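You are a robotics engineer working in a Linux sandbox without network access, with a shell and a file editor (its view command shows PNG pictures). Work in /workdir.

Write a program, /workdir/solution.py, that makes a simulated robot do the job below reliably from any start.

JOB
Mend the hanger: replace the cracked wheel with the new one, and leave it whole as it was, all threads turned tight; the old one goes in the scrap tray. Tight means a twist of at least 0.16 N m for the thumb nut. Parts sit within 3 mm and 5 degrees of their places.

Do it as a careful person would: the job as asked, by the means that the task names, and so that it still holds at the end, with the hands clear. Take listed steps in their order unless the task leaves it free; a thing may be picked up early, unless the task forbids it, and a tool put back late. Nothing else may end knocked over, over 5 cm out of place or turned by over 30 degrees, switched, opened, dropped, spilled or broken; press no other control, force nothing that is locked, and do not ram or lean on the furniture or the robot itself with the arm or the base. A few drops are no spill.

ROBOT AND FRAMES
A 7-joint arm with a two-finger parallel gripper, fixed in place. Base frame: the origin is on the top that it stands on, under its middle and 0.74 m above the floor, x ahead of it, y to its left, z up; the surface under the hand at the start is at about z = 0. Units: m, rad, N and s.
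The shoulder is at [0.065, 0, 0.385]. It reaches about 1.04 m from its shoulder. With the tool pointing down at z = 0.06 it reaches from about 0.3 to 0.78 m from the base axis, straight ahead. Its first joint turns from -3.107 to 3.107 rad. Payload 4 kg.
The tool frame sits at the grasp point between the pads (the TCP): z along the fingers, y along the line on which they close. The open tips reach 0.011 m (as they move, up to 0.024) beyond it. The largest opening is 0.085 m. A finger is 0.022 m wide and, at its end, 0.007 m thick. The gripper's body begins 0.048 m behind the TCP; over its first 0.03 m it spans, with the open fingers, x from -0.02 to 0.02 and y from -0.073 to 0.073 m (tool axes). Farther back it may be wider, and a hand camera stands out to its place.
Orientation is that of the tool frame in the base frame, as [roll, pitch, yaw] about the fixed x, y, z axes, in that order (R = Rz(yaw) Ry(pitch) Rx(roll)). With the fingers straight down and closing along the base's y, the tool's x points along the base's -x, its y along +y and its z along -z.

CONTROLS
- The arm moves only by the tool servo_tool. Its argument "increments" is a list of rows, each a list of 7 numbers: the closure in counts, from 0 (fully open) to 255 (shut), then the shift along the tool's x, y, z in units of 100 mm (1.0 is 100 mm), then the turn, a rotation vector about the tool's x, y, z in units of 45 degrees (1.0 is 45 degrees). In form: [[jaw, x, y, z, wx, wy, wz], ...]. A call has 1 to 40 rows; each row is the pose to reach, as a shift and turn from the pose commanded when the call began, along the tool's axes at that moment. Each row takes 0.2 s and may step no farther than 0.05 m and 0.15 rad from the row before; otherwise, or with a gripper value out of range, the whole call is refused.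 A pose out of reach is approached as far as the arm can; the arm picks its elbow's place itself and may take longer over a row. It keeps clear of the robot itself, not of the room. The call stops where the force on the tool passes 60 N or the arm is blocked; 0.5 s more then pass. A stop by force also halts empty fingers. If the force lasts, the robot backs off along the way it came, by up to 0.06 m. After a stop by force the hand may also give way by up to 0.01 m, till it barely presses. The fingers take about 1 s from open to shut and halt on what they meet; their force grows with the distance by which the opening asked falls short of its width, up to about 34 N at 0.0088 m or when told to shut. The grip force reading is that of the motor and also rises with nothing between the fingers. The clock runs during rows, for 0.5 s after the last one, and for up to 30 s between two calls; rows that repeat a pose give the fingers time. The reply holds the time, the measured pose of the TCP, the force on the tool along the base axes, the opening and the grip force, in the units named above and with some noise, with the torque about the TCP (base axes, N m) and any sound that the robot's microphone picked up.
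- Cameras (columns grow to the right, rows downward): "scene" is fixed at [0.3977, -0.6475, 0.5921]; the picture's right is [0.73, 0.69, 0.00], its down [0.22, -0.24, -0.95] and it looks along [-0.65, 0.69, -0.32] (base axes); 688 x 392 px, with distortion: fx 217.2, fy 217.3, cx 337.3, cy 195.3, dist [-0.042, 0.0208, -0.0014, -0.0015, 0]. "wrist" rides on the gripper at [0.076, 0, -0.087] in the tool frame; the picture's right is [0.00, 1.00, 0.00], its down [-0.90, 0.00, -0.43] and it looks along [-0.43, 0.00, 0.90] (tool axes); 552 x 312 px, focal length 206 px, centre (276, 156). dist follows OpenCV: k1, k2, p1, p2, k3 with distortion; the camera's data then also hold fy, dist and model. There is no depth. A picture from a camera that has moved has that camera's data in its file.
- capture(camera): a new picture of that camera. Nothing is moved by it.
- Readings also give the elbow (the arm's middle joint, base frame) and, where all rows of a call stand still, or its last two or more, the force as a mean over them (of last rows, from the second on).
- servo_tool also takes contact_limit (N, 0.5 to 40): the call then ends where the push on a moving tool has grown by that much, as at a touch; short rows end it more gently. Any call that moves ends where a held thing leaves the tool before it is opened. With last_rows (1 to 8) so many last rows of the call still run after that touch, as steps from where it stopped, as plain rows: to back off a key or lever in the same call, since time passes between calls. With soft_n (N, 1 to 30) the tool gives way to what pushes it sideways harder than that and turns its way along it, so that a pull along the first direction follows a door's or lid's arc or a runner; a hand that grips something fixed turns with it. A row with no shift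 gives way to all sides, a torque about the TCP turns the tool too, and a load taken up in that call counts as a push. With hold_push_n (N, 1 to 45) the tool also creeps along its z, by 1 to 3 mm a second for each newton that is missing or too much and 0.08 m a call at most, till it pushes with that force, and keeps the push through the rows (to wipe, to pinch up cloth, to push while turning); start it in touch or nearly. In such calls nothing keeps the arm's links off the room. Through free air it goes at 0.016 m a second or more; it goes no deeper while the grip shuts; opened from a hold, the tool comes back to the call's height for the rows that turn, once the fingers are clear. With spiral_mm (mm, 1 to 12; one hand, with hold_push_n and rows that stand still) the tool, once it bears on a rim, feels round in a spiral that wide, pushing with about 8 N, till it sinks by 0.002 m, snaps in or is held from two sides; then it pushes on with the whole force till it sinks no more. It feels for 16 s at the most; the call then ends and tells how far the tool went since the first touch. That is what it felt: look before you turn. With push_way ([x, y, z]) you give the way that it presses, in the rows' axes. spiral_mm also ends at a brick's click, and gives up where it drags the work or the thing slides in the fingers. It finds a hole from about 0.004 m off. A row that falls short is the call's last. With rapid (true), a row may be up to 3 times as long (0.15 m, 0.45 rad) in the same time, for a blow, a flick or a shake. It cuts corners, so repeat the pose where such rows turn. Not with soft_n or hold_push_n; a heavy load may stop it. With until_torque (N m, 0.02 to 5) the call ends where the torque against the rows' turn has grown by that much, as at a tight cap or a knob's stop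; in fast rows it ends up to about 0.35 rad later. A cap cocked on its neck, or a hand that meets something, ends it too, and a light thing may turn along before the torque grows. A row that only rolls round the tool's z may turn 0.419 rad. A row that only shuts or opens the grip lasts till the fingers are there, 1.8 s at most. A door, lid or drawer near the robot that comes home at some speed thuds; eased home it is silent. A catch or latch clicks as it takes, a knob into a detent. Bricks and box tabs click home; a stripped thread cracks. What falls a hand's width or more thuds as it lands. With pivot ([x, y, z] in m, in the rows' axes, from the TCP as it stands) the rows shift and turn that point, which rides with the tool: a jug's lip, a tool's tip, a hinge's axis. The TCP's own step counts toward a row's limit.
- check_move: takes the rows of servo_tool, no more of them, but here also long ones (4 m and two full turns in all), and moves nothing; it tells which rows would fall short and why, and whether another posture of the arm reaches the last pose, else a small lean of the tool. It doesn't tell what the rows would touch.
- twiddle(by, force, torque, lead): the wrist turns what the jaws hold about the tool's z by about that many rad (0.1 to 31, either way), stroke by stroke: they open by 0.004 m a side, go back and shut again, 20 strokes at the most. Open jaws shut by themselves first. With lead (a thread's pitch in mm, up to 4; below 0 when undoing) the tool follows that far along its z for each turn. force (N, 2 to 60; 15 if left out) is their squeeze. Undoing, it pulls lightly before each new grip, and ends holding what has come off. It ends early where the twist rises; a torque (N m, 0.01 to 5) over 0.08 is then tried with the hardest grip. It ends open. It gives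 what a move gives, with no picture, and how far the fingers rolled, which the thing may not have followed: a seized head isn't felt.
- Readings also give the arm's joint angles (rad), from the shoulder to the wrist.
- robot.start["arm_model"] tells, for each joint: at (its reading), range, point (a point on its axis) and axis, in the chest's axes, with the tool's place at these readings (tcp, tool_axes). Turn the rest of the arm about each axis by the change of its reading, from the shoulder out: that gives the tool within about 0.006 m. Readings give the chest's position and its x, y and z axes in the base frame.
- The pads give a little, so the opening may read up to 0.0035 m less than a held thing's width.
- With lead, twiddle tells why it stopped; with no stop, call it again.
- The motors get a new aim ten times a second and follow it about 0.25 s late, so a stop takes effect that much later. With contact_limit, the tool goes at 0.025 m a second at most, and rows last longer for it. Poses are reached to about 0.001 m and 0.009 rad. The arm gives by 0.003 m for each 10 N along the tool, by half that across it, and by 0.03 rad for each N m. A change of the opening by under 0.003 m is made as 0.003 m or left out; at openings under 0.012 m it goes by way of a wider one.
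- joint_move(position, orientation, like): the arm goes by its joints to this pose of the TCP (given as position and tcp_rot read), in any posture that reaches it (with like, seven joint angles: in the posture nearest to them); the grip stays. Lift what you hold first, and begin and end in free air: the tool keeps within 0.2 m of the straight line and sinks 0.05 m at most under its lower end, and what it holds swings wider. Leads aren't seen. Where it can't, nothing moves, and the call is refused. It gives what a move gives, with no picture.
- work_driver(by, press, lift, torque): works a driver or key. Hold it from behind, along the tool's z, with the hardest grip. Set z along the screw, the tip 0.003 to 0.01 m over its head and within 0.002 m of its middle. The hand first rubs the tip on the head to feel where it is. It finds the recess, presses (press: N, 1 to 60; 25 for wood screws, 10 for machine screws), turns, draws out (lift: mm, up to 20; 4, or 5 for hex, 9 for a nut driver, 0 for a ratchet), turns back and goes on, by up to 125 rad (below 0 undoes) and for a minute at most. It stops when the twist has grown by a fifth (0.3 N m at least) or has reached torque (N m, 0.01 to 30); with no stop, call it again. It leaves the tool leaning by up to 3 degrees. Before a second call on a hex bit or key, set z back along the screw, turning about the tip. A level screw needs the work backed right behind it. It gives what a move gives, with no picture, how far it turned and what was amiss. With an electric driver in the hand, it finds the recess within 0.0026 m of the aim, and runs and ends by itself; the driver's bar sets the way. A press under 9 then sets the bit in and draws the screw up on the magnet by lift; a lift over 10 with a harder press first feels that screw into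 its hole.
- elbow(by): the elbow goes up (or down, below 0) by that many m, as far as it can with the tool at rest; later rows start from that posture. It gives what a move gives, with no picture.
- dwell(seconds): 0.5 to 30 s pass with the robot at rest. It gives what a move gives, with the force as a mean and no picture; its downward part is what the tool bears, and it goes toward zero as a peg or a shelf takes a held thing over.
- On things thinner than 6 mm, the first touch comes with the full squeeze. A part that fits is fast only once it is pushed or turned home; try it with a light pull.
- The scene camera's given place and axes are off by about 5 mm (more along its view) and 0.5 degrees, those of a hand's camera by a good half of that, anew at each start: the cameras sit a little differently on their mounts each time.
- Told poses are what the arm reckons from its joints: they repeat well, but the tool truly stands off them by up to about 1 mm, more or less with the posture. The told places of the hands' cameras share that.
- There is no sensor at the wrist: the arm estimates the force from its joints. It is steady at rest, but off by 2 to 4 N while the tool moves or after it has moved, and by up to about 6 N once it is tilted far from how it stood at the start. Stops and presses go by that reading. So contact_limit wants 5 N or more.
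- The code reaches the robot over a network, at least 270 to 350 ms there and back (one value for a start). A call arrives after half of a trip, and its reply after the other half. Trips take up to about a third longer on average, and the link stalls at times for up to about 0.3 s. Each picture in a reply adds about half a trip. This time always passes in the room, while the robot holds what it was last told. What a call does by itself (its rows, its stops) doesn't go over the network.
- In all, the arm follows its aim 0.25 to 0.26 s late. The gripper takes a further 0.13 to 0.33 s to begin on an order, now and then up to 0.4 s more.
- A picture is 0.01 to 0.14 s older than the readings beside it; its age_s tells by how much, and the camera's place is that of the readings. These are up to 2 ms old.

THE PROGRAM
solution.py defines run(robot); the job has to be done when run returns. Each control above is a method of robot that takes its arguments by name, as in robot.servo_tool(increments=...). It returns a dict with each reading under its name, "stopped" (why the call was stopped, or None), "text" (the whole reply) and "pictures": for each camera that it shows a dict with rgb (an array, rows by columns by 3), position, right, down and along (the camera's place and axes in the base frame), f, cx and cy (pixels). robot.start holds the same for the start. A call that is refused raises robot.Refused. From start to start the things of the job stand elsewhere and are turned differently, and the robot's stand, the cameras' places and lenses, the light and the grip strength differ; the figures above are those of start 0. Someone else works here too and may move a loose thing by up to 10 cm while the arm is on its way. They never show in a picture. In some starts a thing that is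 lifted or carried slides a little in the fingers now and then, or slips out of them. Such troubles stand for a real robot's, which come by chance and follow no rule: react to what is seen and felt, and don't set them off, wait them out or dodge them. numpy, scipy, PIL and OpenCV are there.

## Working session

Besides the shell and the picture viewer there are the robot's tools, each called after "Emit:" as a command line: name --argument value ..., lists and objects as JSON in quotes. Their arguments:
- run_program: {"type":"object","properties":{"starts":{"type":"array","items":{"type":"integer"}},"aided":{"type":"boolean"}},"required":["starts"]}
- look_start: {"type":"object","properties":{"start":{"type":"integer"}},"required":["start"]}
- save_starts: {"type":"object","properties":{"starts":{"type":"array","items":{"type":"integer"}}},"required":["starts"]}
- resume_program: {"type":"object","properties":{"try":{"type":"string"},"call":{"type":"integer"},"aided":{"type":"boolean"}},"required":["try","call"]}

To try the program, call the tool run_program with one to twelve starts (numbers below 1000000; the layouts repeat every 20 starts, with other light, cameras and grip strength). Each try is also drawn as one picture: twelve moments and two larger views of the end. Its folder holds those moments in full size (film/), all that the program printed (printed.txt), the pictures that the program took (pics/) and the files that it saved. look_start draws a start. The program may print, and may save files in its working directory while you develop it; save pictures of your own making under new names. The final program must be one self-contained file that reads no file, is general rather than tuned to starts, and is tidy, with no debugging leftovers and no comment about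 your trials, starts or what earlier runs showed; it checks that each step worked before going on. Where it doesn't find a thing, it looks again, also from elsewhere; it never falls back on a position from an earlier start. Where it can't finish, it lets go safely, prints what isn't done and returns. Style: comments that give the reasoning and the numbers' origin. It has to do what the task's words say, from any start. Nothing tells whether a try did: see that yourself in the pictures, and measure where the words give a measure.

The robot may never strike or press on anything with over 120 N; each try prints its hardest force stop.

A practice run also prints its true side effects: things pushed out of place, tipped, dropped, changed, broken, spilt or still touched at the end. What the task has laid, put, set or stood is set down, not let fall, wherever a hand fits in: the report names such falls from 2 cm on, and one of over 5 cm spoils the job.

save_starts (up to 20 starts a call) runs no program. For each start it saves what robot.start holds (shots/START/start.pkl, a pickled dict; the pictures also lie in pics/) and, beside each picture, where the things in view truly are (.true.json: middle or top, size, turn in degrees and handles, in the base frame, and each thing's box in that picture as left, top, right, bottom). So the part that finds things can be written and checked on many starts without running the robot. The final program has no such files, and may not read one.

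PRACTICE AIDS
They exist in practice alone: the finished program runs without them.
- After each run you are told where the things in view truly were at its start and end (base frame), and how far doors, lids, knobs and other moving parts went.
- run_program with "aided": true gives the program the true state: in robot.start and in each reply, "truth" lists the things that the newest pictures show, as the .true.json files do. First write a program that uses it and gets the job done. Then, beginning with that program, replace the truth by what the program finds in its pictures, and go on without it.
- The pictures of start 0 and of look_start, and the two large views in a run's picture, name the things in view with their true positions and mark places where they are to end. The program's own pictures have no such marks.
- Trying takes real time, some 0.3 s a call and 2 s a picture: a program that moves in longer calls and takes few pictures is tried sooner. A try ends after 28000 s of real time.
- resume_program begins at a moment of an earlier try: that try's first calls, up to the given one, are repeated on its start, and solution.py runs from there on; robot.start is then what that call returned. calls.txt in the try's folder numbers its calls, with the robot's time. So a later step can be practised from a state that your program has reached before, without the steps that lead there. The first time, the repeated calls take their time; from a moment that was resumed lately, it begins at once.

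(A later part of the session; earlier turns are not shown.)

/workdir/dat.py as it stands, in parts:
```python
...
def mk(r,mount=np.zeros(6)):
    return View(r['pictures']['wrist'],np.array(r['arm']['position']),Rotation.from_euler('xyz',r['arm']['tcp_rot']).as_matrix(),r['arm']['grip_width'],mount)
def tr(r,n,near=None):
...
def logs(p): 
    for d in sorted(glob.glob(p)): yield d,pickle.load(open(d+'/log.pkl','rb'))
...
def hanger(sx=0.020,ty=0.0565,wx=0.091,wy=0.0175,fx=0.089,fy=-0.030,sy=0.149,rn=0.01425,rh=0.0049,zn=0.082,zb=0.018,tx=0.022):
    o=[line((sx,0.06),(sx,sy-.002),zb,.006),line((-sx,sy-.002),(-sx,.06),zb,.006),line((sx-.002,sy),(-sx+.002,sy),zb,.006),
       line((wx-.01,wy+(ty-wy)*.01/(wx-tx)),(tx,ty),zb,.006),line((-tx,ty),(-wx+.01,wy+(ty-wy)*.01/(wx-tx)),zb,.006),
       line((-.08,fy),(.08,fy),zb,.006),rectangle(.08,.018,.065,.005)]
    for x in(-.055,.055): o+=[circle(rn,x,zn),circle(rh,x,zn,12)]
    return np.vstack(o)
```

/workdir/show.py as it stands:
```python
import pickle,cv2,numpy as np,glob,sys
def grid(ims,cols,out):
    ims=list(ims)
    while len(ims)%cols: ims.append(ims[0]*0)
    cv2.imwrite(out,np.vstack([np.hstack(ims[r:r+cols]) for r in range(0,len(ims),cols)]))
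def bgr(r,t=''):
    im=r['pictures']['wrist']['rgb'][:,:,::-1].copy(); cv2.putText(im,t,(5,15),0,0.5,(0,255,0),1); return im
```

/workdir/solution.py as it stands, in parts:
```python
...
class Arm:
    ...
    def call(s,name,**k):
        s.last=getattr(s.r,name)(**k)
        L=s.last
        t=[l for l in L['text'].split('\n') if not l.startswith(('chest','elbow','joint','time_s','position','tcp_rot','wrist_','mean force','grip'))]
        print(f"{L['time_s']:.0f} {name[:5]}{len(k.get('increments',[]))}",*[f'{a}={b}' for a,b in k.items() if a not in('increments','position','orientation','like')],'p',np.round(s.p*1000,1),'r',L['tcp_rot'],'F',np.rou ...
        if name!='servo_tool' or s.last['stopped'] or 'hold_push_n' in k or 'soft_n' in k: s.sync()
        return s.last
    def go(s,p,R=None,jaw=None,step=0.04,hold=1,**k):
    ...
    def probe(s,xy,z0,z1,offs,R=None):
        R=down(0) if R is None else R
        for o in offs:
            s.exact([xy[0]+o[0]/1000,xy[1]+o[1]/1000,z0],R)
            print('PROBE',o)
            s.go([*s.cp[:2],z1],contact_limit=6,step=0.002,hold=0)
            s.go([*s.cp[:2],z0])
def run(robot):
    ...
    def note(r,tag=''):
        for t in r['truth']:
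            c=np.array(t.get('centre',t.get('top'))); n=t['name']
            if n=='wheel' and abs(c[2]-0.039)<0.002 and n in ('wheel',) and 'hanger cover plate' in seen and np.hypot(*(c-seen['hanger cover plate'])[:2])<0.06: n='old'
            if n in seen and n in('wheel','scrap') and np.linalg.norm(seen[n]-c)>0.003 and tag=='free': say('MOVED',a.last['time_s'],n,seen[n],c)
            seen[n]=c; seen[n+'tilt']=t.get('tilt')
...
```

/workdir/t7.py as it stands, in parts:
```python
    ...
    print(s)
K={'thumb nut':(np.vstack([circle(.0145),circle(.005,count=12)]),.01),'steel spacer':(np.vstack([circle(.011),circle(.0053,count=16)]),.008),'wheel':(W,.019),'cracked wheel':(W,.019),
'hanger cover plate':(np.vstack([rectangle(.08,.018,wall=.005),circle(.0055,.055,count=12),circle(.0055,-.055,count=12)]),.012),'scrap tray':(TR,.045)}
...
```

```bash
cd /workdir; cat > vis.py <<'E'
"""Replaces the cracked wheel of a two-wheel hanger.

Each of the hanger's two studs carries a spacer, a wheel and a second spacer; a cover plate
spans both, and a thumb nut on each stud clamps the stack. The nuts, the plate, one spacer and
the cracked wheel come off, the new wheel goes on, and the rest goes back in reverse order.

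Things are found by matching their outlines in pictures of the wrist camera. The last half
millimetre of each fit is left to touch. Lengths are in m, heights are above the bench.
"""
from collections import namedtuple

import cv2
import numpy as np
from scipy.spatial.transform import Rotation

PI = np.pi
UP = np.array([0.0, 0.0, 1.0])


class Mishap(Exception):
    """A step went wrong in a way that another attempt may mend."""


class Unfinished(Exception):
    """The job cannot go on."""


# ------------------------------------------------------------------------------ shapes

def yaw_matrix(yaw):
    return Rotation.from_euler("z", yaw).as_matrix()


def tip_reach(opening):
    """How far the finger tips stand beyond the TCP: they swing on links 57 mm long."""
    return np.sqrt(0.05715 ** 2 - (opening / 2 - 0.0053) ** 2) - 0.0324


# An outline is a table of edge points: x, y, z, the level normal's x and y, and the depth of
# the wall under the edge where that wall looks like the face (its foot is then what is seen).

def circle(radius, x=0.0, z=0.0, count=36):
    angle = np.arange(count) * 2 * PI / count
    c, s = np.cos(angle), np.sin(angle)
    return np.c_[x + radius * c, radius * s, np.full(count, z), c, s, np.zeros(count)]


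def line(a, b, z=0.0, wall=0.0):
    """A straight edge from a to b, with the part on its left."""
    a, b = np.array(a), np.array(b)
    length = np.linalg.norm(b - a)
    count = max(2, int(length / 0.004))
    points = a + np.outer((np.arange(count) + 0.5) / count, b - a)
    normal = np.array([b[1] - a[1], a[0] - b[0]]) / length
    return np.c_[points, np.tile([z, *normal, wall], (count, 1))]


def rectangle(x, y, z=0.0, wall=0.0):
    corners = [(-x, -y), (x, -y), (x, y), (-x, y)]
    return np.vstack([line(corners[i - 1], corners[i], z, wall) for i in range(4)])


# The hanger's frame lies on the bench, midway between the studs, with y along the strap.
STUD_X = 0.055
STUD_TOP = 0.079
PITCH = 0.00125
WHEEL_TOP, SPACER_TOP, PLATE_TOP, NUT_TOP = 0.048, 0.060, 0.065, 0.082
NUT_TOP_LOOSE = 0.091    # a nut that rests on the start of the thread, 7.3 turns up

# The whole hanger as it appears in a picture, where blur lets bright things grow by 0.5 mm:
# the straight edges of the back plate and strap, the cover plate, and the nuts.
BACK_PLATE = [((-0.08, -0.03), (0.08, -0.03)), ((0.09, -0.022), (0.09, 0.012)),
              ((0.08, 0.0276), (0.024, 0.0594)), ((0.0211, 0.064), (0.0211, 0.152)),
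              ((0.018, 0.1552), (-0.018, 0.1552)), ((-0.0211, 0.152), (-0.0211, 0.064)),
              ((-0.024, 0.0594), (-0.08, 0.0276)), ((-0.09, 0.012), (-0.09, -0.022))]
HANGER = np.vstack([*(line(a, b, 0.0164, 0.0033) for a, b in BACK_PLATE),
                    rectangle(0.0797, 0.0177, 0.0646, 0.005),
                    *(circle(0.0149, x, 0.081) for x in (-STUD_X, STUD_X)),
                    *(circle(0.0051, x, 0.081, 12) for x in (-STUD_X, STUD_X))])

# outline: the edges of the top face. colour: what that face shows at the radius "face".
# width: the opening that the jaws read on it. depth: how far below its top the tips reach.
# That is 1.5 mm short of what it stands on, except where there is air under it.
Kind = namedtuple("Kind", "outline colour face width height depth")
NUT = Kind(np.vstack([circle(0.0145), circle(0.005, count=12)]), "brass", 0.010, 0.028, 0.016, 0.0145)
SPACER = Kind(np.vstack([circle(0.011), circle(0.0053, count=16)]), "steel", 0.008, 0.0215, 0.012, 0.0105)
NEW_WHEEL = Kind(np.vstack([circle(0.0272, count=48), circle(0.0105, count=16), circle(0.005, count=8)]),
                 "steel", 0.019, 0.0545, 0.018, 0.0165)
OLD_WHEEL = NEW_WHEEL._replace(colour="brass", depth=0.018)
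PLATE = Kind(np.vstack([rectangle(0.0797, 0.0177, wall=0.005),
                        *(circle(0.0057, x, count=16) for x in (-STUD_X, STUD_X))]),
             "steel", 0.012, 0.0355, 0.005, 0.013)
TRAY = Kind(rectangle(0.065, 0.08), "red", 0.045, 0.13, 0.035, 0.0)
TRAY_FLOOR = 0.004


# ------------------------------------------------------------------------------ seeing

def has_colour(colours, name):
    """Redness and yellowness are about 7, 30 on wood, 0, 5 on steel, 6, 57 on brass and 50, 33
    on the tray; the limits lie between. Level metal right under the camera glares white."""
    light, red, yellow = np.moveaxis(colours, -1, 0)
    return {"wood": (yellow > 15) & (yellow < 44) & (red < 22),
            "steel": yellow < 18,
            "brass": ((yellow > 40) & (red < 25)) | (light > 93),
            "red": red > 28}[name]


class View:
    """A wrist picture, with the camera's pose and the pixels that the hand leaves free."""

    def __init__(self, picture, tcp, axes, opening, mount):
        # Lightness, then redness and yellowness in percent of it, which shade leaves alone.
        self.colours = cv2.cvtColor(picture["rgb"].astype(np.float32) / 255, cv2.COLOR_RGB2Lab)
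        self.colours[..., 1:] *= 100 / (self.colours[..., :1] + 16)
        self.told_place = np.array(picture["position"])
        self.told_axes = np.array([picture["right"], picture["down"], picture["along"]]).T
        self.focal = picture["f"]
        self.middle = np.array([picture["cx"], picture["cy"]]) - 0.5
        self.set_mount(mount)
        self.free = self.free_pixels(tcp, axes, opening)

    def set_mount(self, mount):
        """mount: the camera's true shift and turn from its told pose, in its own axes."""
        self.place = self.told_place + self.told_axes @ mount[:3]
        self.axes = self.told_axes @ Rotation.from_rotvec(mount[3:]).as_matrix()

    def project(self, points):
        local = (points - self.place) @ self.axes
        return self.focal * local[..., :2] / np.maximum(local[..., 2:], 0.005) + self.middle

    def free_pixels(self, tcp, axes, opening):
        """Blanks the fingers and their links (as boxes in the tool frame) and the palm."""
        def box(x, ys, zs):
            return [[a, b, c] for a in (-x, x) for b in ys for c in zs]

        free = np.ones(self.colours.shape[:2], np.float32)
        tip, half = tip_reach(opening), opening / 2
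        finger = box(0.012, (half, half + 0.009), (tip + 0.002, tip - 0.04))
        finger += box(0.012, [half + 0.016], [tip - 0.035])
        links = box(0.02, (half - 0.004, half + 0.024), [tip - 0.034])
        links += box(0.02, (0.005, 0.075), [-0.075])
        for corners in (finger, links):
            for side in (1, -1):
                pixels = self.project((np.array(corners) * [1, side, 1]) @ axes.T + tcp)
                cv2.fillConvexPoly(free, cv2.convexHull(np.round(pixels).astype(np.int32)), 0)
        free[int(0.92 * len(free)):] = 0
        return free

    def sample(self, pixels):
        """The colours at a 2-D array of pixel places, and which of them are seen."""
        pixels = pixels.astype(np.float32)
        colours = cv2.remap(self.colours, pixels, None, cv2.INTER_CUBIC, borderMode=cv2.BORDER_REPLICATE)
        return colours, cv2.remap(self.free, pixels, None, cv2.INTER_NEAREST) > 0

    def share(self, colour, centre, radius):
        """How much of the visible part of a level circle shows this colour."""
        colours, seen = self.sample(self.project(circle(radius)[None, :, :3] + centre[:3]))
        return np.sum(has_colour(colours, colour) & seen) / max(seen.sum(), 6)


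def level_grid(centre, z, cells, cell):
    """Points of a level map around centre: columns go along x, rows along y."""
    steps = np.arange(-cells, cells + 1) * cell
    x, y = np.meshgrid(centre[0] + steps, centre[1] + steps)
    return np.dstack([x, y, np.full_like(x, z)])


def edge_directions(view, grid):
    """Maps of cos and sin of twice the colour gradient's angle, and of what is seen."""
    colours, seen = view.sample(view.project(grid))
    colours[..., 0] = 70 * np.log(np.maximum(colours[..., 0], 0) + 16)    # edges in shade count too
    gx = cv2.Sobel(colours, cv2.CV_32F, 1, 0, scale=0.125)
    gy = cv2.Sobel(colours, cv2.CV_32F, 0, 1, scale=0.125)
    xx, yy, xy = (gx * gx).sum(2), (gy * gy).sum(2), (gx * gy).sum(2)
    weight = seen / (xx + yy + 3.0 ** 2)    # wood grain and noise stay under 3 units a cell
    return (xx - yy) * weight, 2 * xy * weight, seen


def match(views, outline, centre, half, heights, yaws):
    """Poses (x, y, z, yaw) within half of centre where the outline lies on edges, best first.

    Each comes with a score: about 0.8 for a thing in plain view, under 0.4 for most clutter.
    """
    cell = np.linalg.norm(views[0].place - [centre[0], centre[1], np.mean(heights)]) / views[0].focal
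    rim = int(np.hypot(outline[:, 0], outline[:, 1]).max() / cell) + 2
    cells = int(half / cell)
    best = np.full((2 * cells + 1, 2 * cells + 1), -1.0)
    best_pose = np.zeros((*best.shape, 2))
    for z in heights:
        layers = []
        for level in np.unique(outline[:, 2]):
            grid = level_grid(centre, z + level, cells + rim, cell)
            maps = np.mean([edge_directions(view, grid) for view in views], axis=0, dtype=np.float32)
            layers.append((outline[outline[:, 2] == level], maps))
        for yaw in yaws:
            sums = np.zeros((3, *best.shape))
            for edges, maps in layers:
                col, row = np.round(yaw_matrix(yaw)[:2, :2] @ edges[:, :2].T / cell).astype(int) + rim
                angle = 2 * (np.arctan2(edges[:, 4], edges[:, 3]) + yaw)
                for total, image, values in zip(sums, maps, (np.cos(angle), np.sin(angle), 1)):
                    kernel = np.zeros((2 * rim + 1, 2 * rim + 1), np.float32)
                    np.add.at(kernel, (row, col), values / len(outline))
                    total += cv2.matchTemplate(image, kernel, cv2.TM_CCORR)
            score = (sums[0] + sums[1]) / np.maximum(sums[2], 0.6)    # up to 40 % may be hidden
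            better = score > best
            best[better], best_pose[better] = score[better], (z, yaw)
    poses = np.dstack([level_grid(centre, 0, cells, cell)[..., :2], best_pose])
    peaks = best == cv2.dilate(best, np.ones((9, 9)))
    return sorted(zip(best[peaks], poses[peaks]), key=lambda peak: -peak[0])


def place_outline(view, outline, pose):
    """The outline's points and normals in the base frame, as this view sees them."""
    turn = yaw_matrix(pose[3])
    points = outline[:, :3] @ turn.T + pose[:3]
    normals = outline[:, 3:5] @ turn[:, :2].T
    facing = ((view.place - points) * normals).sum(1) > 0
    return points - np.outer(facing * outline[:, 5], UP), normals


def nearest_edges(view, outline, pose, reach):
    """For each outline point: the strongest edge within reach pixels, the way across, a weight."""
    points, normals = place_outline(view, outline, pose)
    pixels = view.project(points)
    along = view.project(points + 0.001 * np.cross(UP, normals)) - pixels
    along /= np.linalg.norm(along, axis=1, keepdims=True) + 1e-9
    across = along[:, ::-1] * [1, -1]
    steps = np.arange(-reach - 1, reach + 1.1, 0.5)
    probes = pixels[:, None] + steps[:, None] * across[:, None]
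    (left, left_seen), (right, right_seen) = (view.sample(probes + s * along[:, None]) for s in (-0.7, 0.7))
    colours = (left + right) / 2
    slope = np.linalg.norm(colours[:, 2:] - colours[:, :-2], axis=2)
    peak = 1 + np.argmax(slope[:, 1:-1] * np.exp(-0.5 * (steps[2:-2] / reach) ** 2), axis=1)
    before, top, after = (slope[np.arange(len(slope)), peak + k] for k in (-1, 0, 1))
    shift = np.clip(0.5 * (after - before) / np.maximum(2 * top - before - after, 1e-3), -1, 1)
    valid = (left_seen & right_seen).all(1) & (top >= 0.95 * np.maximum(before, after))
    found = pixels + (steps[peak + 1] + 0.5 * shift)[:, None] * across
    return found, across, valid * np.clip((top - 2) / 6, 0, 1)


def fit(views, outline, start, spread, reaches=(2, 1.5, 1.5)):
    """Fits the outline's pose to the edges, to a fraction of a pixel (robust least squares).

    start is the pose, followed by the camera's mount if that is to be fitted too, and spread
    says how far each of these numbers may be off. Returns the fitted numbers and the share of
    the outline that lies on an edge.
    """
    def misses(numbers):
        out = []
        for view, (found, across, _) in zip(views, edges):
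            if len(numbers) > 4:
                view.set_mount(numbers[4:])
            out.append(((view.project(place_outline(view, outline, numbers)[0]) - found) * across).sum(1))
        return np.concatenate(out)

    state, units, spread = np.array(start, float), np.eye(len(start)), np.maximum(spread, 1e-7)
    for reach in reaches:
        edges = [nearest_edges(view, outline, state, reach) for view in views]
        trust = np.concatenate([edge[2] for edge in edges])
        slopes = np.array([misses(state + 1e-7 * u) - misses(state - 1e-7 * u) for u in units]).T
        slopes *= spread / 2e-7
        for _ in range(4):
            miss = misses(state)
            weight = trust / (1 + (miss / (0.3 * reach)) ** 2) ** 2
            state -= spread * np.linalg.solve(slopes.T @ (slopes * weight[:, None]) + units,
                                              slopes.T @ (weight * miss) + (state - start) / spread)
        miss = misses(state)
    return state, np.mean((np.abs(miss) < 0.7) & (trust > 0.2))


def crack_depth(view, stud):
    """How much darker than their surroundings the thin lines on a wheel's face are."""
    ring = circle(1.0, count=180)[:, :3]
    centre = np.array([*stud[:2], WHEEL_TOP])
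    colours, seen = view.sample(view.project(np.array([centre + r * ring for r in (0.017, 0.020, 0.023)])))
    light = np.tile(colours[..., 0] + 16, 3)
    dips = (1 - light / cv2.morphologyEx(light, cv2.MORPH_CLOSE, np.ones((1, 9))))[:, 180:360]
    away = (centre - view.place) * [1, 1, 0]
    behind_stud = ring @ away > 0.7 * np.linalg.norm(away)
    return np.median(np.max(dips * seen * ~behind_stud, axis=1))


E
cat > act.py <<'E'
# ------------------------------------------------------------------------------ the arm

CARRY = 0.125    # TCP height at which the finger tips and a held part clear the nuts by 18 mm
SHUT = 0.0
STROKE = 4.6     # the wrist rolls 3.05 rad either way; this keeps 0.75 rad from its stops


def down(yaw, lean=0.0):
    """Fingers down, the camera on the side that yaw points to, the fingers leaning that way."""
    return Rotation.from_euler("ZY", [yaw, -lean]).as_matrix() @ np.diag([1.0, -1.0, -1.0])


def azimuth(place):
    """The way from the arm's first joint to a place: at this yaw the wrist is in mid-range."""
    return np.arctan2(place[1], place[0] - 0.06)


def lean_for(place):
    """Upright, the hand works well out to 0.68 m; leaning adds the 0.31 m from wrist to TCP."""
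    return np.arcsin(np.clip((np.hypot(place[0] - 0.06, place[1]) - 0.68) / 0.31, 0, 0.8))


class Hand:
    """Moves the tool to poses in the base frame.

    Rows count from the commanded pose, which the robot doesn't tell, so it is kept here as the
    aim. Joint friction leaves the measured pose about 0.5 mm off it.
    """

    def __init__(self, robot):
        self.robot, self.mount = robot, np.zeros(6)
        self.gap = 0.085     # the opening that is asked for
        self.held = None     # the part being carried
        self.read(robot.start)
        self.lose_aim()

    def read(self, reply):
        self.tcp = np.array(reply["position"])
        self.axes = Rotation.from_euler("xyz", reply["tcp_rot"]).as_matrix()
        self.opening, self.twist = reply["grip_width"], reply["wrist_torque"][2]
        self.stopped = reply.get("stopped")

    def lose_aim(self):
        self.aim, self.aim_axes, self.readings = self.tcp, self.axes, 0

    def check_aim(self):
        """In free air the measured pose tells the aim: keeps a running mean of that."""
        error = self.tcp - self.aim
        self.readings = 1 if np.linalg.norm(error) > 0.002 else min(self.readings + 1, 5)
        turn = Rotation.from_matrix(self.aim_axes.T @ self.axes).as_rotvec()
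        self.aim = self.aim + error / self.readings
        self.aim_axes = self.aim_axes @ Rotation.from_rotvec(turn / self.readings).as_matrix()

    def look(self):
        picture = self.robot.capture(camera="wrist")["pictures"]["wrist"]
        return View(picture, self.tcp, self.axes, self.opening, self.mount)

    def servo(self, places, turns=None, **options):
        """One call through these places, with turns as rotation vectors in the tool's axes."""
        turns = np.zeros((len(places), 3)) if turns is None else turns
        jaw = np.full(len(places), round((0.085 - self.gap) * 3000))
        rows = np.c_[jaw, (np.array(places) - self.aim) @ self.aim_axes * 10, turns * 4 / PI]
        self.read(self.robot.servo_tool(increments=rows.tolist(), **options))
        self.aim = np.array(places[-1])
        self.aim_axes = self.aim_axes @ Rotation.from_rotvec(turns[-1]).as_matrix()
        if self.stopped or "hold_push_n" in options:
            self.lose_aim()
        part = self.held
        if part and (self.opening < part.kind.width - 0.005 or "left the tool" in str(self.stopped)):
            self.held = None
            part.pose = np.array([*self.tcp, part.pose[3]])
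            raise Mishap(f"the {part.name} slipped out of the fingers")

    def move(self, place, axes=None, **options):
        """Along a straight line, in rows just under the longest allowed."""
        turn = np.zeros(3) if axes is None else Rotation.from_matrix(self.aim_axes.T @ axes).as_rotvec()
        shift = place - self.aim
        count = int(max(np.linalg.norm(shift) / 0.04, np.linalg.norm(turn) / 0.14)) + 1
        parts = np.append(np.arange(1, count + 1) / count, 1)[:, None]
        self.servo(self.aim + parts * shift, parts * turn, **options)

    def grip(self, gap):
        self.gap = gap
        self.servo([self.aim])

    def release(self, gap):
        self.held = None
        self.grip(gap)

    def rise(self):
        """Straight up to the carrying height; a part that jams on a stud is not forced."""
        if self.aim[2] < CARRY - 0.005:
            self.move(np.array([*self.aim[:2], CARRY]), **({"contact_limit": 25} if self.held else {}))
            if self.stopped:
                self.release(min(self.opening + 0.015, 0.085))
                raise Mishap("the hand was held back on its way up")
            self.check_aim()

    def travel(self, place, axes):
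        """Goes to above place, at the carrying height or higher."""
        self.rise()
        self.move(np.array([*place[:2], max(place[2], CARRY)]), axes)
        if self.stopped:
            raise Mishap(f"the arm stopped on its way: {self.stopped}")
        self.check_aim()

    def swing(self, place, axes):
        """Goes there by the joints, into a posture with the elbow up and the wrist unwound."""
        self.move(np.array([*self.aim[:2], max(self.aim[2], 0.37)]))    # over the leaflet
        try:
            self.read(self.robot.joint_move(position=list(place), like=[0.3, 0.3, 0, 1.4, 0, 1.3, 1.3],
                                            orientation=Rotation.from_matrix(axes).as_euler("xyz").tolist()))
            self.lose_aim()
        except self.robot.Refused:
            self.travel(place, axes)

    def lower(self, z, slow=0.0, force=10):
        """Straight down to z or to a touch. A stop acts 0.25 s late, so the last stretch
        (slow) is taken at 10 mm a second, which adds no more than 8 N."""
        x, y, top = self.aim
        axes, bend = self.aim_axes, min(z + slow, top)
        heights = [*np.arange(top, bend, -0.005)[1:], *np.arange(bend, z, -0.002), z]
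        self.servo([[x, y, height] for height in heights], contact_limit=force)
        self.aim, self.aim_axes = np.array([x, y, self.aim[2]]), axes    # a stop keeps to the line

    def feel(self, millimetres):
        """Presses down lightly and circles until the held part drops over the stud."""
        self.servo([self.aim] * 4, hold_push_n=8, spiral_mm=millimetres)

    def roll(self, angle, gap, end=None, rate=0.41, **options):
        """Sets the grip, then rolls clockwise (seen from above) while going to end."""
        self.gap = gap
        shift = np.zeros(3) if end is None else end - self.aim
        parts = np.append(np.linspace(0, 1, int(abs(angle) / rate) + 2), 1)[:, None]
        self.servo(self.aim + parts * shift, parts * angle * UP, **options)

    def unwind(self):
        """Rises and rolls back to the middle of the wrist's range."""
        self.rise()
        self.roll(self.wound(), self.gap)

    def wound(self):
        """How far the wrist is wound anticlockwise from its middle."""
        yaw = np.arctan2(self.aim_axes[1, 0], self.aim_axes[0, 0])
        return (yaw - azimuth(self.aim) + PI) % (2 * PI) - PI

    def is_anchored(self):
        """Pulls by 5 mm, about 16 N: what a thread holds doesn't follow."""
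        home, before = self.aim, self.tcp[2]
        self.move(home + 0.005 * UP)
        if self.tcp[2] - before > 0.002:
            return False
        self.servo([home])
        return True


# ------------------------------------------------------------------------------ the job

class Part:
    """A loose thing. pose: x, y, z of the middle of its top face, and its yaw, as last known."""

    def __init__(self, name, kind, pose, mounted=False):
        self.name, self.kind, self.pose = name, kind, np.array(pose, float)
        self.mounted = mounted    # it sits on a stud, so it can't have been moved
        self.lost = False
        self.offset = None        # while it is held: its place in the tool frame
        # Opened by this much the fingers clear it by 7.5 mm or more a side.
        self.gap = kind.width + (0.015 if kind.width < 0.03 else 0.02)


class Job:
    def __init__(self, robot):
        self.hand = Hand(robot)
        self.hanger = self.studs = self.yard = self.tray = None
        self.parts, self.nuts = [], []
        self.steps = ["find the hanger, the new wheel and the tray", "take off the nuts",
                      "take off the cover plate", "take off the spacer",
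                      "put the cracked wheel in the tray", "fit the new wheel", "fit the spacer",
                      "fit the cover plate", "screw on and tighten the nuts"]

    def add(self, name, kind, place, top, mounted=True):
        self.parts.append(Part(name, kind, [*place[:2], top, self.hanger[3]], mounted))
        return self.parts[-1]

    def on_hanger(self, x, y):
        return self.hanger[:3] * [1, 1, 0] + yaw_matrix(self.hanger[3]) @ [x, y, 0]

    # -------------------------------------------------------------------------- finding

    def spot(self, part, views, centre, half, heights=None, least=0.5):
        """Looks for the part within half of centre; if it is there, updates its pose."""
        kind = part.kind
        heights = [part.pose[2]] if heights is None else heights
        yaws = [part.pose[3]]
        if kind is TRAY or (kind is PLATE and half > 0.05):
            yaws = np.radians(np.arange(-90, 90, 4))
        elif kind is PLATE:
            yaws = part.pose[3] + np.radians(np.arange(-6, 7, 2))
        for score, pose in match(views, kind.outline, centre, half, heights, yaws):
            if score < least:
                break
            # Another part of the same look (a wheel's hub resembles a spacer) is not this one.
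            taken = any(other is not part and np.linalg.norm((other.pose - pose)[:3] / [2, 2, 1]) < 0.007
                        for other in self.parts)
            if not taken and max(view.share(kind.colour, pose, kind.face) for view in views) > 0.6:
                spread = [0.003, 0.003, 0.004 * (len(heights) > 1), 0.05 * (len(yaws) > 1)]
                part.pose = fit(views, kind.outline, pose, spread)[0]
                return True
        return False

    def easy_axes(self, place):
        lean = lean_for(place)
        return down(azimuth(place), lean) if lean else down(self.hanger[3])

    def look_at(self, place, distance, back=0.0, axes=None):
        """A picture from that far along the tool; back keeps a held part out of the way."""
        axes = self.easy_axes(place) if axes is None else axes
        self.hand.travel(place[:3] - axes @ [back, 0, distance], axes)
        return self.hand.look()

    def search(self, part):
        """Looks round the place where the part was last known, in widening steps.

        It may lie on the hanger or hang on a stud, so each look is a pair that tells height.
        """
        if not self.hand.held:
            self.hand.grip(0.085)
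        kind = part.kind
        heights = kind.height + np.arange(0, 0.001 if kind is TRAY else 0.085, 0.005)
        for x, y in ((0, 0), (0, -1), (1, 0), (-1, 0), (1, -1), (-1, -1), (0, 1), (1, 1), (2, 0), (0, -2)):
            centre = part.pose[:3] * [1, 1, 0] + [0.14 * x, 0.14 * y, 0]
            # The hand stays clear of the robot's stand and of the leaflet behind the hanger.
            stand = np.array([max(centre[0], 0.3), min(centre[1], self.hanger[1] + 0.06), 0])
            views = [self.look_at(stand + [0, side, 0], 0.19) for side in (-0.04, 0.04)]
            found = self.spot(part, views, centre, 0.13, heights)
            stud = min(self.studs, key=lambda s: np.linalg.norm(s[:2] - part.pose[:2]))
            if not found and kind is SPACER and np.linalg.norm(stud[:2] - centre[:2]) < 0.02:
                # The stud hides much of it, but on the stud's axis there is little to mistake.
                found = self.spot(part, views, stud, 0.002, np.arange(SPACER_TOP, 0.085, 0.003), 0.3)
            if found:
                part.lost = False
                seat = self.hanger if kind is PLATE else stud
                part.mounted = np.linalg.norm(seat[:2] - part.pose[:2]) < 0.004
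                if part.pose[2] < kind.height + 0.005:
                    part.pose[2] = kind.height
                return
        raise Unfinished(f"the {part.name} is nowhere to be seen")

    def height_map(self, view, grid):
        """How high things stand: what isn't plainly bare wood counts as high as the tray."""
        colours, seen = view.sample(view.project(grid))
        height = np.where(has_colour(cv2.blur(colours, (3, 3)), "wood") & seen, 0, TRAY.height)
        x, y, _ = np.moveaxis((grid - self.hanger[:3]) @ yaw_matrix(self.hanger[3]), -1, 0)
        height[(np.abs(x) < 0.112) & (np.abs(y - 0.05) < 0.102)] = 0.018    # board and back plate
        height[np.hypot(np.abs(x) - STUD_X, y) < 0.029] = NUT_TOP
        return height

    def free_place(self, view, wish, half_x, half_y):
        """The middle of the bare patch of bench, of this size, that lies nearest to wish."""
        cell = 0.004
        grid = level_grid(wish, 0, 60, cell)
        patch = np.ones((2 * int(half_y / cell) + 1, 2 * int(half_x / cell) + 1))
        free = cv2.dilate(self.height_map(view, grid), patch) == 0
        # It has to be in upright reach, and so far in front that the gripper clears the studs.
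        radius = np.hypot(grid[..., 0] - 0.06, grid[..., 1])
        ahead = (self.hanger[:3] - grid) @ yaw_matrix(self.hanger[3])[:, 1]
        places = grid[free & (radius > 0.28 + half_x) & (radius < 0.68 - half_x) & (ahead > 0.12)]
        if not len(places):
            raise Mishap("no bare place on the bench is in view")
        return places[np.argmin(np.linalg.norm(places - wish, axis=1))]

    def survey(self):
        """Finds the hanger, the tray and the new wheel, and the camera's error of mount."""
        hand = self.hand
        for x, y in ((0.5, 0.15), (0.55, 0.0), (0.45, 0.28), (0.5, -0.2)):
            hand.swing([x, y, 0.44], down(PI / 2, 0.3))
            overview = hand.look()
            yaws = np.radians(np.arange(-30, 31, 3))
            score, pose = match([overview], HANGER, [x, y], 0.3, [0.0], yaws)[0]
            if score > 0.45:
                self.hanger = pose
                break
        else:
            raise Unfinished("the hanger is nowhere to be seen")

        # Seen from three sides, a shift of the camera can be told from a shift of the hanger.
        views = []
        for x, y, z, yaw in ((0, 0.02, 0.16, PI / 2), (0, 0.02, 0.16, 0), (0, 0.03, 0.16, -PI / 2),
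                             (STUD_X, 0, 0.13, 0), (-STUD_X, 0, 0.13, 0)):
            hand.travel(self.on_hanger(x, y) + z * UP, down(pose[3] + yaw))
            views.append(hand.look())
        spread = [0.01, 0.01, 0.001, 0.05] + [0.003] * 3 + [0.006] * 3
        numbers, share = fit(views, HANGER, [*pose, *hand.mount], spread, (10, 8, 6, 4, 3, 2, 1.5, 1.5))
        if share < 0.45:
            raise Unfinished("the hanger doesn't look as it should")
        self.hanger, hand.mount = numbers[:4], numbers[4:]
        self.studs = [self.on_hanger(x, 0) for x in (STUD_X, -STUD_X)]

        overview.set_mount(hand.mount)
        beside = self.on_hanger(0.22, 0)
        self.tray = self.add("tray", TRAY, beside, TRAY.height, mounted=False)
        wheel = self.add("new wheel", NEW_WHEEL, beside, NEW_WHEEL.height, mounted=False)
        for part in (self.tray, wheel):
            if not self.spot(part, [overview], beside, 0.3, least=0.6):
                self.search(part)
        # The parts that come off wait in front of the hanger, within 0.26 by 0.10 m.
        self.yard = self.free_place(overview, self.on_hanger(0, -0.14), 0.13, 0.05)
        return wheel

    def cracked_stud(self):
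        """The stud whose wheel shows dark lines on its face, and the other one."""
        self.hand.grip(0.085)
        for back in (0.03, 0.06, 0.0):
            view = self.look_at(self.on_hanger(0, 0), 0.13, back)
            depths = [crack_depth(view, stud) for stud in self.studs]
            if max(depths) > 0.1 and max(depths) > 2 * min(depths):
                return self.studs[np.argmax(depths)], self.studs[np.argmin(depths)]
        raise Unfinished("it can't be seen which wheel is cracked")

    # -------------------------------------------------------------------------- taking

    @staticmethod
    def grip_place(part, axes):
        """The TCP that has the part's axis between the pads and the tips at their depth."""
        kind = part.kind
        lean = np.arccos(min(-axes[2, 2], 1))
        middle = min(kind.height / 2, kind.depth)
        # Leaning, it is a corner of the 22 mm wide finger that reaches lowest.
        beyond = (kind.depth - middle - 0.011 * np.sin(lean)) / np.cos(lean)
        return part.pose[:3] - middle * UP - axes[:, 2] * (tip_reach(kind.width) - beyond)

    def roomiest_axes(self, part, view, lean):
        """Turns the grip on a round part so that the open hand stays clear of its neighbours."""
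        cells, cell = 60, 0.002
        height = self.height_map(view, level_grid(part.pose, 0, cells, cell))
        tip, half = tip_reach(part.kind.width), part.gap / 2
        hull = [(0.014, half, tip), (0.014, half + 0.011, tip), (0.02, half + 0.026, tip - 0.034),
                (0.025, 0.075, -0.048)]    # the finger tip, its knuckle and the gripper's body
        probes = np.array([(a * x, b * y, z) for x, y, z in hull for a in (-1, 0, 1) for b in (-1, 1)])

        def cost(turn):
            axes = down(ahead + turn, lean)
            points = self.grip_place(part, axes) + probes @ axes.T
            col, row = np.clip(np.round((points - part.pose[:3]) / cell).astype(int)[:, :2].T + cells, 0, 2 * cells)
            return np.maximum(height[row, col] - points[:, 2], 0).sum() + 0.005 * abs(turn)

        ahead = azimuth(part.pose) if lean else self.hanger[3]
        widest = 0.8 if lean else 1.6    # a lean gains reach only while it points outward
        return down(ahead + min(np.arange(-widest, widest + 0.1, 0.2), key=cost), lean)

    def pick(self, part, bound_for=None):
        """Takes the part up. If it is bound for a far place, with the lean that it needs there."""
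        hand, kind = self.hand, part.kind
        if part.lost:
            self.search(part)
        hand.grip(part.gap)
        lean = max(lean_for(part.pose), 0 if bound_for is None else lean_for(bound_for.pose))
        axes = down(azimuth(part.pose), lean) if lean else down(self.hanger[3])
        if kind is PLATE:
            axes = down(part.pose[3])
        hand.travel(self.grip_place(part, axes), axes)

        threaded = part.mounted and kind is NUT
        if threaded:
            hand.roll(hand.wound() + STROKE / 2, part.gap)
            axes = down(azimuth(part.pose) - STROKE / 2)
        elif not part.mounted:
            view = hand.look()
            if not self.spot(part, [view], part.pose, 0.02):
                raise Mishap(f"the {part.name} isn't where it was")
            axes = down(part.pose[3]) if kind is PLATE else self.roomiest_axes(part, view, lean)
        place = self.grip_place(part, axes)
        if threaded or not part.mounted:
            hand.travel(place, axes)

        hand.lower(place[2], slow=0.004)
        if hand.stopped:
            # The tips are on the ground, and they reach out farther as they shut.
            clear = hand.tcp[2] + tip_reach(kind.width) - tip_reach(part.gap) + 0.0008
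            if clear > place[2] + kind.depth - 0.0025:
                raise Mishap(f"something keeps the fingers from the {part.name}")
            hand.move(np.array([*hand.aim[:2], clear]))
        hand.grip(SHUT)
        if abs(hand.opening - kind.width) > 0.003:
            raise Mishap(f"the fingers missed the {part.name}")
        if not part.mounted and not self.spot(part, [hand.look()], part.pose, 0.02, least=0.4):
            raise Mishap(f"the {part.name} doesn't sit squarely between the fingers")
        part.offset = (part.pose[:3] - hand.tcp) @ hand.axes * [1, 0, 1]    # the jaws centre it
        if threaded:
            self.unscrew(part)
        hand.held, part.mounted = part, False
        hand.rise()
        if threaded:
            hand.unwind()

    def unscrew(self, nut):
        """Turns the nut off stroke by stroke, rising with the thread, until it follows a pull."""
        hand = self.hand
        for _ in range(16):    # ten strokes make its 7.3 turns
            hand.roll(-STROKE, SHUT, hand.aim + PITCH * STROKE / (2 * PI) * UP)
            if abs(hand.opening - NUT.width) > 0.003:
                raise Mishap("the fingers lost the nut")
            if not hand.is_anchored():
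                return
            hand.roll(STROKE, nut.gap)
        raise Unfinished("a nut doesn't come off")

    # -------------------------------------------------------------------------- putting

    def set_down(self, part, place, axes):
        """Lowers the held part until its foot touches at place, and lets go."""
        hand = self.hand
        top = place + part.kind.height * UP
        target = top - axes @ part.offset
        hand.travel(target, axes)
        hand.lower(target[2] - 0.004, slow=0.016)
        # It may have slid down in the fingers by some mm; a higher touch is on something else.
        if hand.tcp[2] > target[2] + 0.012:
            raise Mishap(f"something is in the way under the {part.name}")
        hand.release(part.gap)
        part.pose = np.array([*top, np.arctan2(axes[1, 0], axes[0, 0])])
        hand.rise()

    def held_axes(self, place):
        """The tool's axes at place, with the lean that keeps the held part level."""
        lean = np.arcsin(np.clip(self.hand.aim_axes[2, 0], 0, 1))
        lean = max(lean if lean > 0.02 else 0, lean_for(place))
        return down(azimuth(place), lean) if lean else down(self.hanger[3])

    def park(self, part, wish=None):
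        """Sets the held part on a bare place of the bench."""
        wish = self.yard + [0.1, 0, 0] if wish is None else wish
        axes = self.held_axes(wish)
        view = self.look_at(wish, 0.17, 0.04, axes)
        half_x = 0.1 if part.kind is PLATE else part.gap / 2 + 0.008
        self.set_down(part, self.free_place(view, wish, half_x, part.gap / 2 + 0.018), axes)

    def park_plate(self, plate):
        """Lays the plate across the two parked nuts, where the fingers can reach round it."""
        view = self.look_at(self.yard + [0, 0.1, 0], 0.15)    # from aside, past the plate
        if all(self.spot(nut, [view], nut.pose, 0.02) for nut in self.nuts):
            a, b = sorted((nut.pose[:3] for nut in self.nuts), key=lambda place: place[0])
            if 0.07 < np.linalg.norm(b - a) < 0.13:
                return self.set_down(plate, (a + b) / 2, down(np.arctan2(b[1] - a[1], b[0] - a[0])))
        return self.park(plate)

    def scrap(self, wheel):
        """Sets the held wheel in the middle of the tray, and sees that it lies there."""
        hand, tray = self.hand, self.tray
        for _ in range(4):
            before = tray.pose
            view = self.look_at(before, 0.16, 0.05, self.held_axes(before))
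            if not self.spot(tray, [view], before, 0.13):
                self.search(tray)
            elif np.linalg.norm(tray.pose[:2] - before[:2]) < 0.03:
                break    # it was in full view
        floor = np.array([*tray.pose[:2], TRAY_FLOOR])
        self.set_down(wheel, floor, self.held_axes(floor))
        view = self.look_at(floor, 0.15, 0.04)
        if not (self.spot(wheel, [view], floor, 0.05) and view.share("red", wheel.pose, 0.04) > 0.8):
            raise Mishap("the cracked wheel isn't in the tray")

    def slide_on(self, part, seat, top, axes):
        """Lowers the held part over a stud until its top is at that height. Says if it got there.

        The stud's tip has about 1 mm of play in the hole and its shoulder 0.5 mm, so the part
        may catch at either, and is then felt on.
        """
        hand = self.hand
        if hand.aim_axes[2, 0] > 0.02:
            raise Mishap(f"the {part.name} needs an upright grip")
        target = seat + top * UP - axes @ part.offset
        hand.travel(target, axes)
        hand.lower(target[2] - 0.003, slow=STUD_TOP + part.kind.height - top + 0.008, force=8)
        for millimetres in (3, 3, 3, 6):
            if hand.tcp[2] < target[2] + 0.002:
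                break
            hand.feel(millimetres)
        return hand.tcp[2] < target[2] + 0.002

    def mount(self, part, seat, top):
        if not self.slide_on(part, seat, top, down(self.hanger[3])):
            raise Mishap(f"the {part.name} doesn't go all the way down")
        self.hand.release(part.gap)
        part.pose, part.mounted = np.array([*seat[:2], top, self.hanger[3]]), True
        self.hand.rise()

    def screw_on(self, nut, stud):
        """Starts the held nut on its thread, runs it down and tightens it."""
        hand = self.hand
        hand.travel(stud, self.held_axes(stud))
        if hand.aim_axes[2, 0] < 0.02:
            hand.roll(hand.wound() - STROKE / 2, SHUT)
        self.slide_on(nut, stud, NUT_TOP_LOOSE, down(azimuth(stud) + STROKE / 2))
        hand.roll(STROKE, SHUT, hold_push_n=5)
        if not hand.is_anchored():
            hand.unwind()
            raise Mishap("the nut didn't catch the thread")
        hand.held, nut.mounted = None, True
        nut.pose = np.array([*stud[:2], NUT_TOP, 0])
        lowest = self.grip_place(nut, down(0))[2]
        for stroke in range(1, 18):
            place = np.array([*stud[:2], max(hand.tcp[2], lowest + 0.001)])
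            hand.roll(hand.wound() - STROKE / 2, nut.gap, place)
            # The seat is a hard stop near the tenth stroke, and is met slowly. The twist that
            # the arm reckons wavers by 0.15 N m, so only a rise of 0.4 N m counts.
            hand.roll(STROKE, SHUT, place - PITCH * STROKE / (2 * PI) * UP,
                      rate=0.41 if stroke < 7 else 0.125, until_torque=0.4)
            if hand.stopped and self.tighten():
                break
        else:
            raise Unfinished("a nut doesn't get tight")
        hand.grip(nut.gap)
        hand.unwind()
        # A nut that jammed on its way would feel tight too, but stand higher.
        view = self.look_at(nut.pose, 0.05)
        if not self.spot(nut, [view], stud, 0.001, NUT_TOP + np.arange(0, 0.012, 0.002)) \
                or nut.pose[2] > NUT_TOP + 0.004:
            raise Mishap("the nut isn't down on the plate")

    def tighten(self):
        """Winds the wrist up against the seat until it holds over twice the 0.16 N m asked for.

        The wrist gives 0.03 rad for each N m and the pads as much, so a step adds 0.4 N m.
        """
        hand = self.hand
        slack = hand.twist
        for _ in range(4):
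            hand.roll(0.025, SHUT)
            if hand.twist - slack > 0.35:
                return True
        return False

    # -------------------------------------------------------------------------- the whole

    def transfer(self, part, put, *where, bound_for=None):
        """Picks the part and puts it; after a mishap finds it again, or takes a fresh grip."""
        hand = self.hand
        for _ in range(8):
            try:
                if hand.held:
                    (self.park_plate if part.kind is PLATE else self.park)(part)
                self.pick(part, bound_for)
                return put(part, *where)
            except Mishap as mishap:
                print(f"{mishap}; trying again")
                if not hand.held:
                    part.lost = True
                    hand.grip(max(hand.gap, part.gap))
                    hand.unwind()
        raise Unfinished(f"the {part.name} can't be handled")

    def done(self):
        print("done:", self.steps.pop(0))

    def mend(self):
        new_wheel = self.survey()
        self.done()
        self.nuts = [self.add("nut", NUT, stud, NUT_TOP) for stud in self.studs]
        for nut, x in zip(self.nuts, (0.01, -0.09)):
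            self.transfer(nut, self.park, self.yard + [x, 0, 0])
        self.done()
        plate = self.add("cover plate", PLATE, self.hanger, PLATE_TOP)
        self.transfer(plate, self.park_plate)
        self.done()
        stud, sound_stud = self.cracked_stud()
        self.add("sound wheel", NEW_WHEEL, sound_stud, WHEEL_TOP)
        self.add("other spacer", SPACER, sound_stud, SPACER_TOP)
        old_wheel = self.add("cracked wheel", OLD_WHEEL, stud, WHEEL_TOP)
        spacer = self.add("spacer", SPACER, stud, SPACER_TOP)
        self.transfer(spacer, self.park)
        self.done()
        self.transfer(old_wheel, self.scrap, bound_for=self.tray)
        self.done()
        for part, seat, top in ((new_wheel, stud, WHEEL_TOP), (spacer, stud, SPACER_TOP),
                                (plate, self.on_hanger(0, 0), PLATE_TOP)):
            self.transfer(part, self.mount, seat, top)
            self.done()
        for nut, stud in zip(self.nuts, self.studs):
            self.transfer(nut, self.screw_on, stud)
        self.done()

    def withdraw(self):
        """Sets down whatever is still held, and takes the open hand up and away."""
        hand = self.hand
        if hand.held:
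            try:
                self.park(hand.held)
            except Mishap:
                if hand.held:
                    hand.lower(0.02, slow=0.016)
        hand.release(min(hand.opening + 0.015, 0.085))
        hand.move(np.array([*hand.aim[:2], max(hand.aim[2], 0.22)]))


def run(robot):
    job = Job(robot)
    try:
        job.mend()
    except (Mishap, Unfinished, robot.Refused) as trouble:
        print(f"Stopped: {trouble}. Not done: {'; '.join(job.steps)}.")
    job.withdraw()
E
cat > dev.py <<'E'


# ---- practice-only logging wrapper
import pickle as _pk, builtins as _bi, traceback as _tb
_run = run
DROP = {}
class _Spy:
    def __init__(s, robot):
        s.r = robot; s.start = robot.start; s.Refused = robot.Refused; s.log = []; s.last = robot.start
        s.f = open('full.txt', 'w'); s.n = 0; s.job = None
    def __getattr__(s, name):
        def call(**k):
            import sys
            fr = sys._getframe(1); chain = []
            while fr and fr.f_code.co_name not in ('run', 'mend'):
                chain.append(fr.f_code.co_name); fr = fr.f_back
            tag = '/'.join(c for c in reversed(chain) if c not in ('servo', 'transfer', '<listcomp>'))
            r = getattr(s.r, name)(**k); s.n += 1
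            if name == 'capture':
                r2 = dict(r); r2['arm'] = {a: s.last[a] for a in ('position', 'tcp_rot', 'grip_width')}; r2['tag'] = tag; r2['n'] = s.n
                r2['mount'] = s.job.hand.mount.copy(); r2['hanger'] = s.job.hanger; s.log.append(r2)
                _bi.print(s.n, 'PIC', len(s.log) - 1, tag, file=s.f)
            else:
                s.last = L = r; p = np.array(L['position'])
                t = [l[:70] for l in L['text'].split('\n') if not l.startswith(('chest', 'elbow', 'joint', 'time_s', 'position', 'tcp_rot', 'wrist_', 'mean force', 'grip'))]
                T = [f"<{x['name'][-9:]} {np.round(np.array(x['centre'])*1000).astype(int).tolist()} {x['yaw']:.0f} t{x['tilt']}>" for x in L.get('truth', []) if 'centre' in x and np.linalg.norm(np.array(x['centre']) - p) < 0.035]
                _bi.print(s.n, f"{L['time_s']:.0f}s", tag, len(k.get('increments', [])), *[f'{a[:4]}={b}' for a, b in k.items() if a not in ('increments', 'position', 'orientation', 'like')],
                          'p', np.round(p * 1000, 1).tolist(), 'r', L['tcp_rot'], 'F', np.round(L.get('mean force', L['wrist_force']), 1).tolist(), 'Tz', L['wrist_torque'][2],
                          'w', round(L['grip_width'] * 1000, 1), 'gf', round(L['gripper_force']), 'q7', L['joint angles'][6], 'el', L['elbow'][2], *t, *T, file=s.f)
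            s.f.flush()
            return r
        return call
def run(robot):
    global print, match, Job
    spy = _Spy(robot)
    def print(*a):
        _bi.print('##', *a, file=spy.f)
        if not str(a[0]).startswith('done'): _bi.print(f"{spy.last['time_s']:.0f}s call {spy.n}:", *a)
    m0, s0, i0 = match, Job.spot, Job.__init__
    def match(*a):
        c = m0(*a); _bi.print('   match', [(round(float(k[0]), 2), np.round(k[1] * 1000).astype(int).tolist()) for k in c[:2]], file=spy.f); return c
    def spot(self, part, *a, **k):
        ok = s0(self, part, *a, **k); _bi.print('   spot', part.name, ok, np.round(part.pose * 1000, 1).tolist(), file=spy.f); return ok
    def init(self, r): i0(self, r); spy.job = self
    Job.spot, Job.__init__ = spot, init
    if 'hook' in globals(): hook(spy)
    try: _run(spy)
    except Exception: _bi.print(_tb.format_exc()[-1200:])
    _bi.print('left:', spy.job.steps, f"{spy.last['time_s']:.0f}s", spy.n, 'calls')
    _bi.print('hanger', spy.job.hanger, 'yard', spy.job.yard, file=spy.f); spy.f.flush()
    _pk.dump(spy.log, open('log.pkl', 'wb'))
E
cat > build.sh <<'E'
#!/bin/bash
cd /workdir; cat vis.py act.py "$@" > solution.py; python -m py_compile solution.py && python -m pyflakes solution.py 2>/dev/null; true
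E
chmod +x build.sh; ./build.sh dev.py
cat > t8.py <<'E'
from dat import *
L=pickle.load(open('runs/009_start1/log.pkl','rb'))
for i in (14,20):
    v=mk(L[i]); print([crack_depth(v,np.array([x,0.2413,0])) for x in (.555,.445)])
L=pickle.load(open('runs/010_start1/log.pkl','rb'))
for i in (8,13):
    v=mk(L[i]); print([crack_depth(v,np.array([x,0.2413,0])) for x in (.555,.445)])
exec(open('act.py').read())
ims=[]
for d,L in logs('runs/012_start*'):
    V=[mk(r) for r in L if r['tag']=='cal']; v=mk(L[0]); sc,pose=match([v],HANGER,[.5,.15],.3,[0.],np.radians(np.arange(-30,31,3)))[0]
    x,q=fit(V,HANGER,[*pose,*np.zeros(6)],[0.01, 0.01, 0.001, 0.05] + [0.003] * 3 + [0.006] * 3,(10, 8, 6, 4, 3, 2, 1.5, 1.5))
    j=Job.__new__(Job); j.hanger=x[:4]; j.parts=[]; v.set_mount(x[4:])
    b=j.on_hanger(.22,0); t=j.add('t',TRAY,b,.035); w=j.add('w',NEW_WHEEL,b,.018)
    y=j.free_place(v,j.on_hanger(0,-.14),.13,.05)
    print(d[-3:],round(sc,2),round(q,2),np.round(x[:4]*1000,1),j.spot(t,[v],b,.3,least=.6),np.round(t.pose,3),j.spot(w,[v],b,.3,least=.6),np.round(w.pose,3),y.round(3))
    h=j.height_map(v,level_grid([.5,.1],0,100,.004)); im=cv2.cvtColor((255-h*3000).astype(np.uint8),cv2.COLOR_GRAY2BGR)
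    c=((y[:2]-[.5,.1])/.004+100).astype(int); cv2.rectangle(im,tuple(c-[32,12]),tuple(c+[32,12]),(0,160,0)); ims.append(cv2.resize(im[::-1],None,fx=1.5,fy=1.5))
grid(ims,4,'view/a.png')
E
python t8.py
```

```text
[np.float32(0.4352067), np.float32(0.019283593)]
[np.float32(0.46630388), np.float32(0.016194344)]
[np.float32(0.016744196), np.float32(0.022924542)]
[np.float32(0.02030623), np.float32(0.018595636)]
118 0.72 0.68 [ 3.506e+02  1.405e+02  3.000e-01 -5.000e-01] True [ 0.698  0.218  0.035 -0.037] True [ 0.58   0.105  0.018 -0.   ] [0.471 0.    0.   ]
209 0.74 0.7 [ 4.002e+02  1.396e+02  2.000e-01 -2.700e+00] True [ 0.64   0.214  0.035 -1.492] True [ 0.592  0.022  0.018 -0.003] [ 0.468 -0.064  0.   ]
211 0.71 0.76 [ 4.495e+02  1.899e+02 -1.000e-01 -4.600e+00] True [0.715 0.128 0.035 0.234] True [ 0.589  0.034  0.018 -0.005] [ 0.469 -0.05   0.   ]
212 0.76 0.76 [349.9 289.8   0.5  -0.5] True [ 0.546  0.383  0.035 -0.001] True [ 0.482  0.194  0.018 -0.   ] [0.458 0.114 0.   ]
213 0.67 0.69 [ 5.005e+02  2.385e+02 -2.000e-01 -3.300e+00] True [ 0.841  0.308  0.035 -0.537] True [ 0.714  0.107  0.018 -0.003] [0.5   0.098 0.   ]
214 0.76 0.76 [ 3.998e+02  1.900e+02 -3.000e-01  1.500e+00] True [0.706 0.347 0.035 0.482] True [0.604 0.135 0.018 0.002] [0.468 0.05  0.   ]
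215 0.74 0.76 [5.001e+02 1.898e+02 2.000e-01 6.000e-01] True [0.845 0.283 0.035 0.435] True [0.676 0.221 0.018 0.001] [0.5  0.05 0.  ]
216 0.76 0.78 [399.7 189.3   0.    1.2] True [ 0.634  0.195  0.035 -0.131] True [0.468 0.066 0.018 0.001] [ 0.472 -0.019  0.   ]
217 0.76 0.75 [399.  289.9   0.    3.6] True [0.635 0.325 0.035 0.232] True [0.396 0.109 0.018 0.004] [0.471 0.026 0.   ]
222 0.74 0.77 [ 4.497e+02  9.010e+01 -2.000e-01  4.000e-01] True [ 0.7    0.006  0.035 -0.359] True [0.672 0.176 0.018 0.   ] [ 0.466 -0.062  0.   ]
223 0.73 0.78 [ 4.510e+02  2.906e+02  3.000e-01 -1.300e+00] True [ 0.806  0.366  0.035 -0.052] True [ 0.676  0.304  0.018 -0.001] [0.451 0.151 0.   ]
230 0.74 0.68 [3.000e+02 1.902e+02 3.000e-01 1.000e-01] True [ 0.597  0.279  0.035 -1.038] True [0.479 0.071 0.018 0.   ] [ 0.472 -0.014  0.   ]
```

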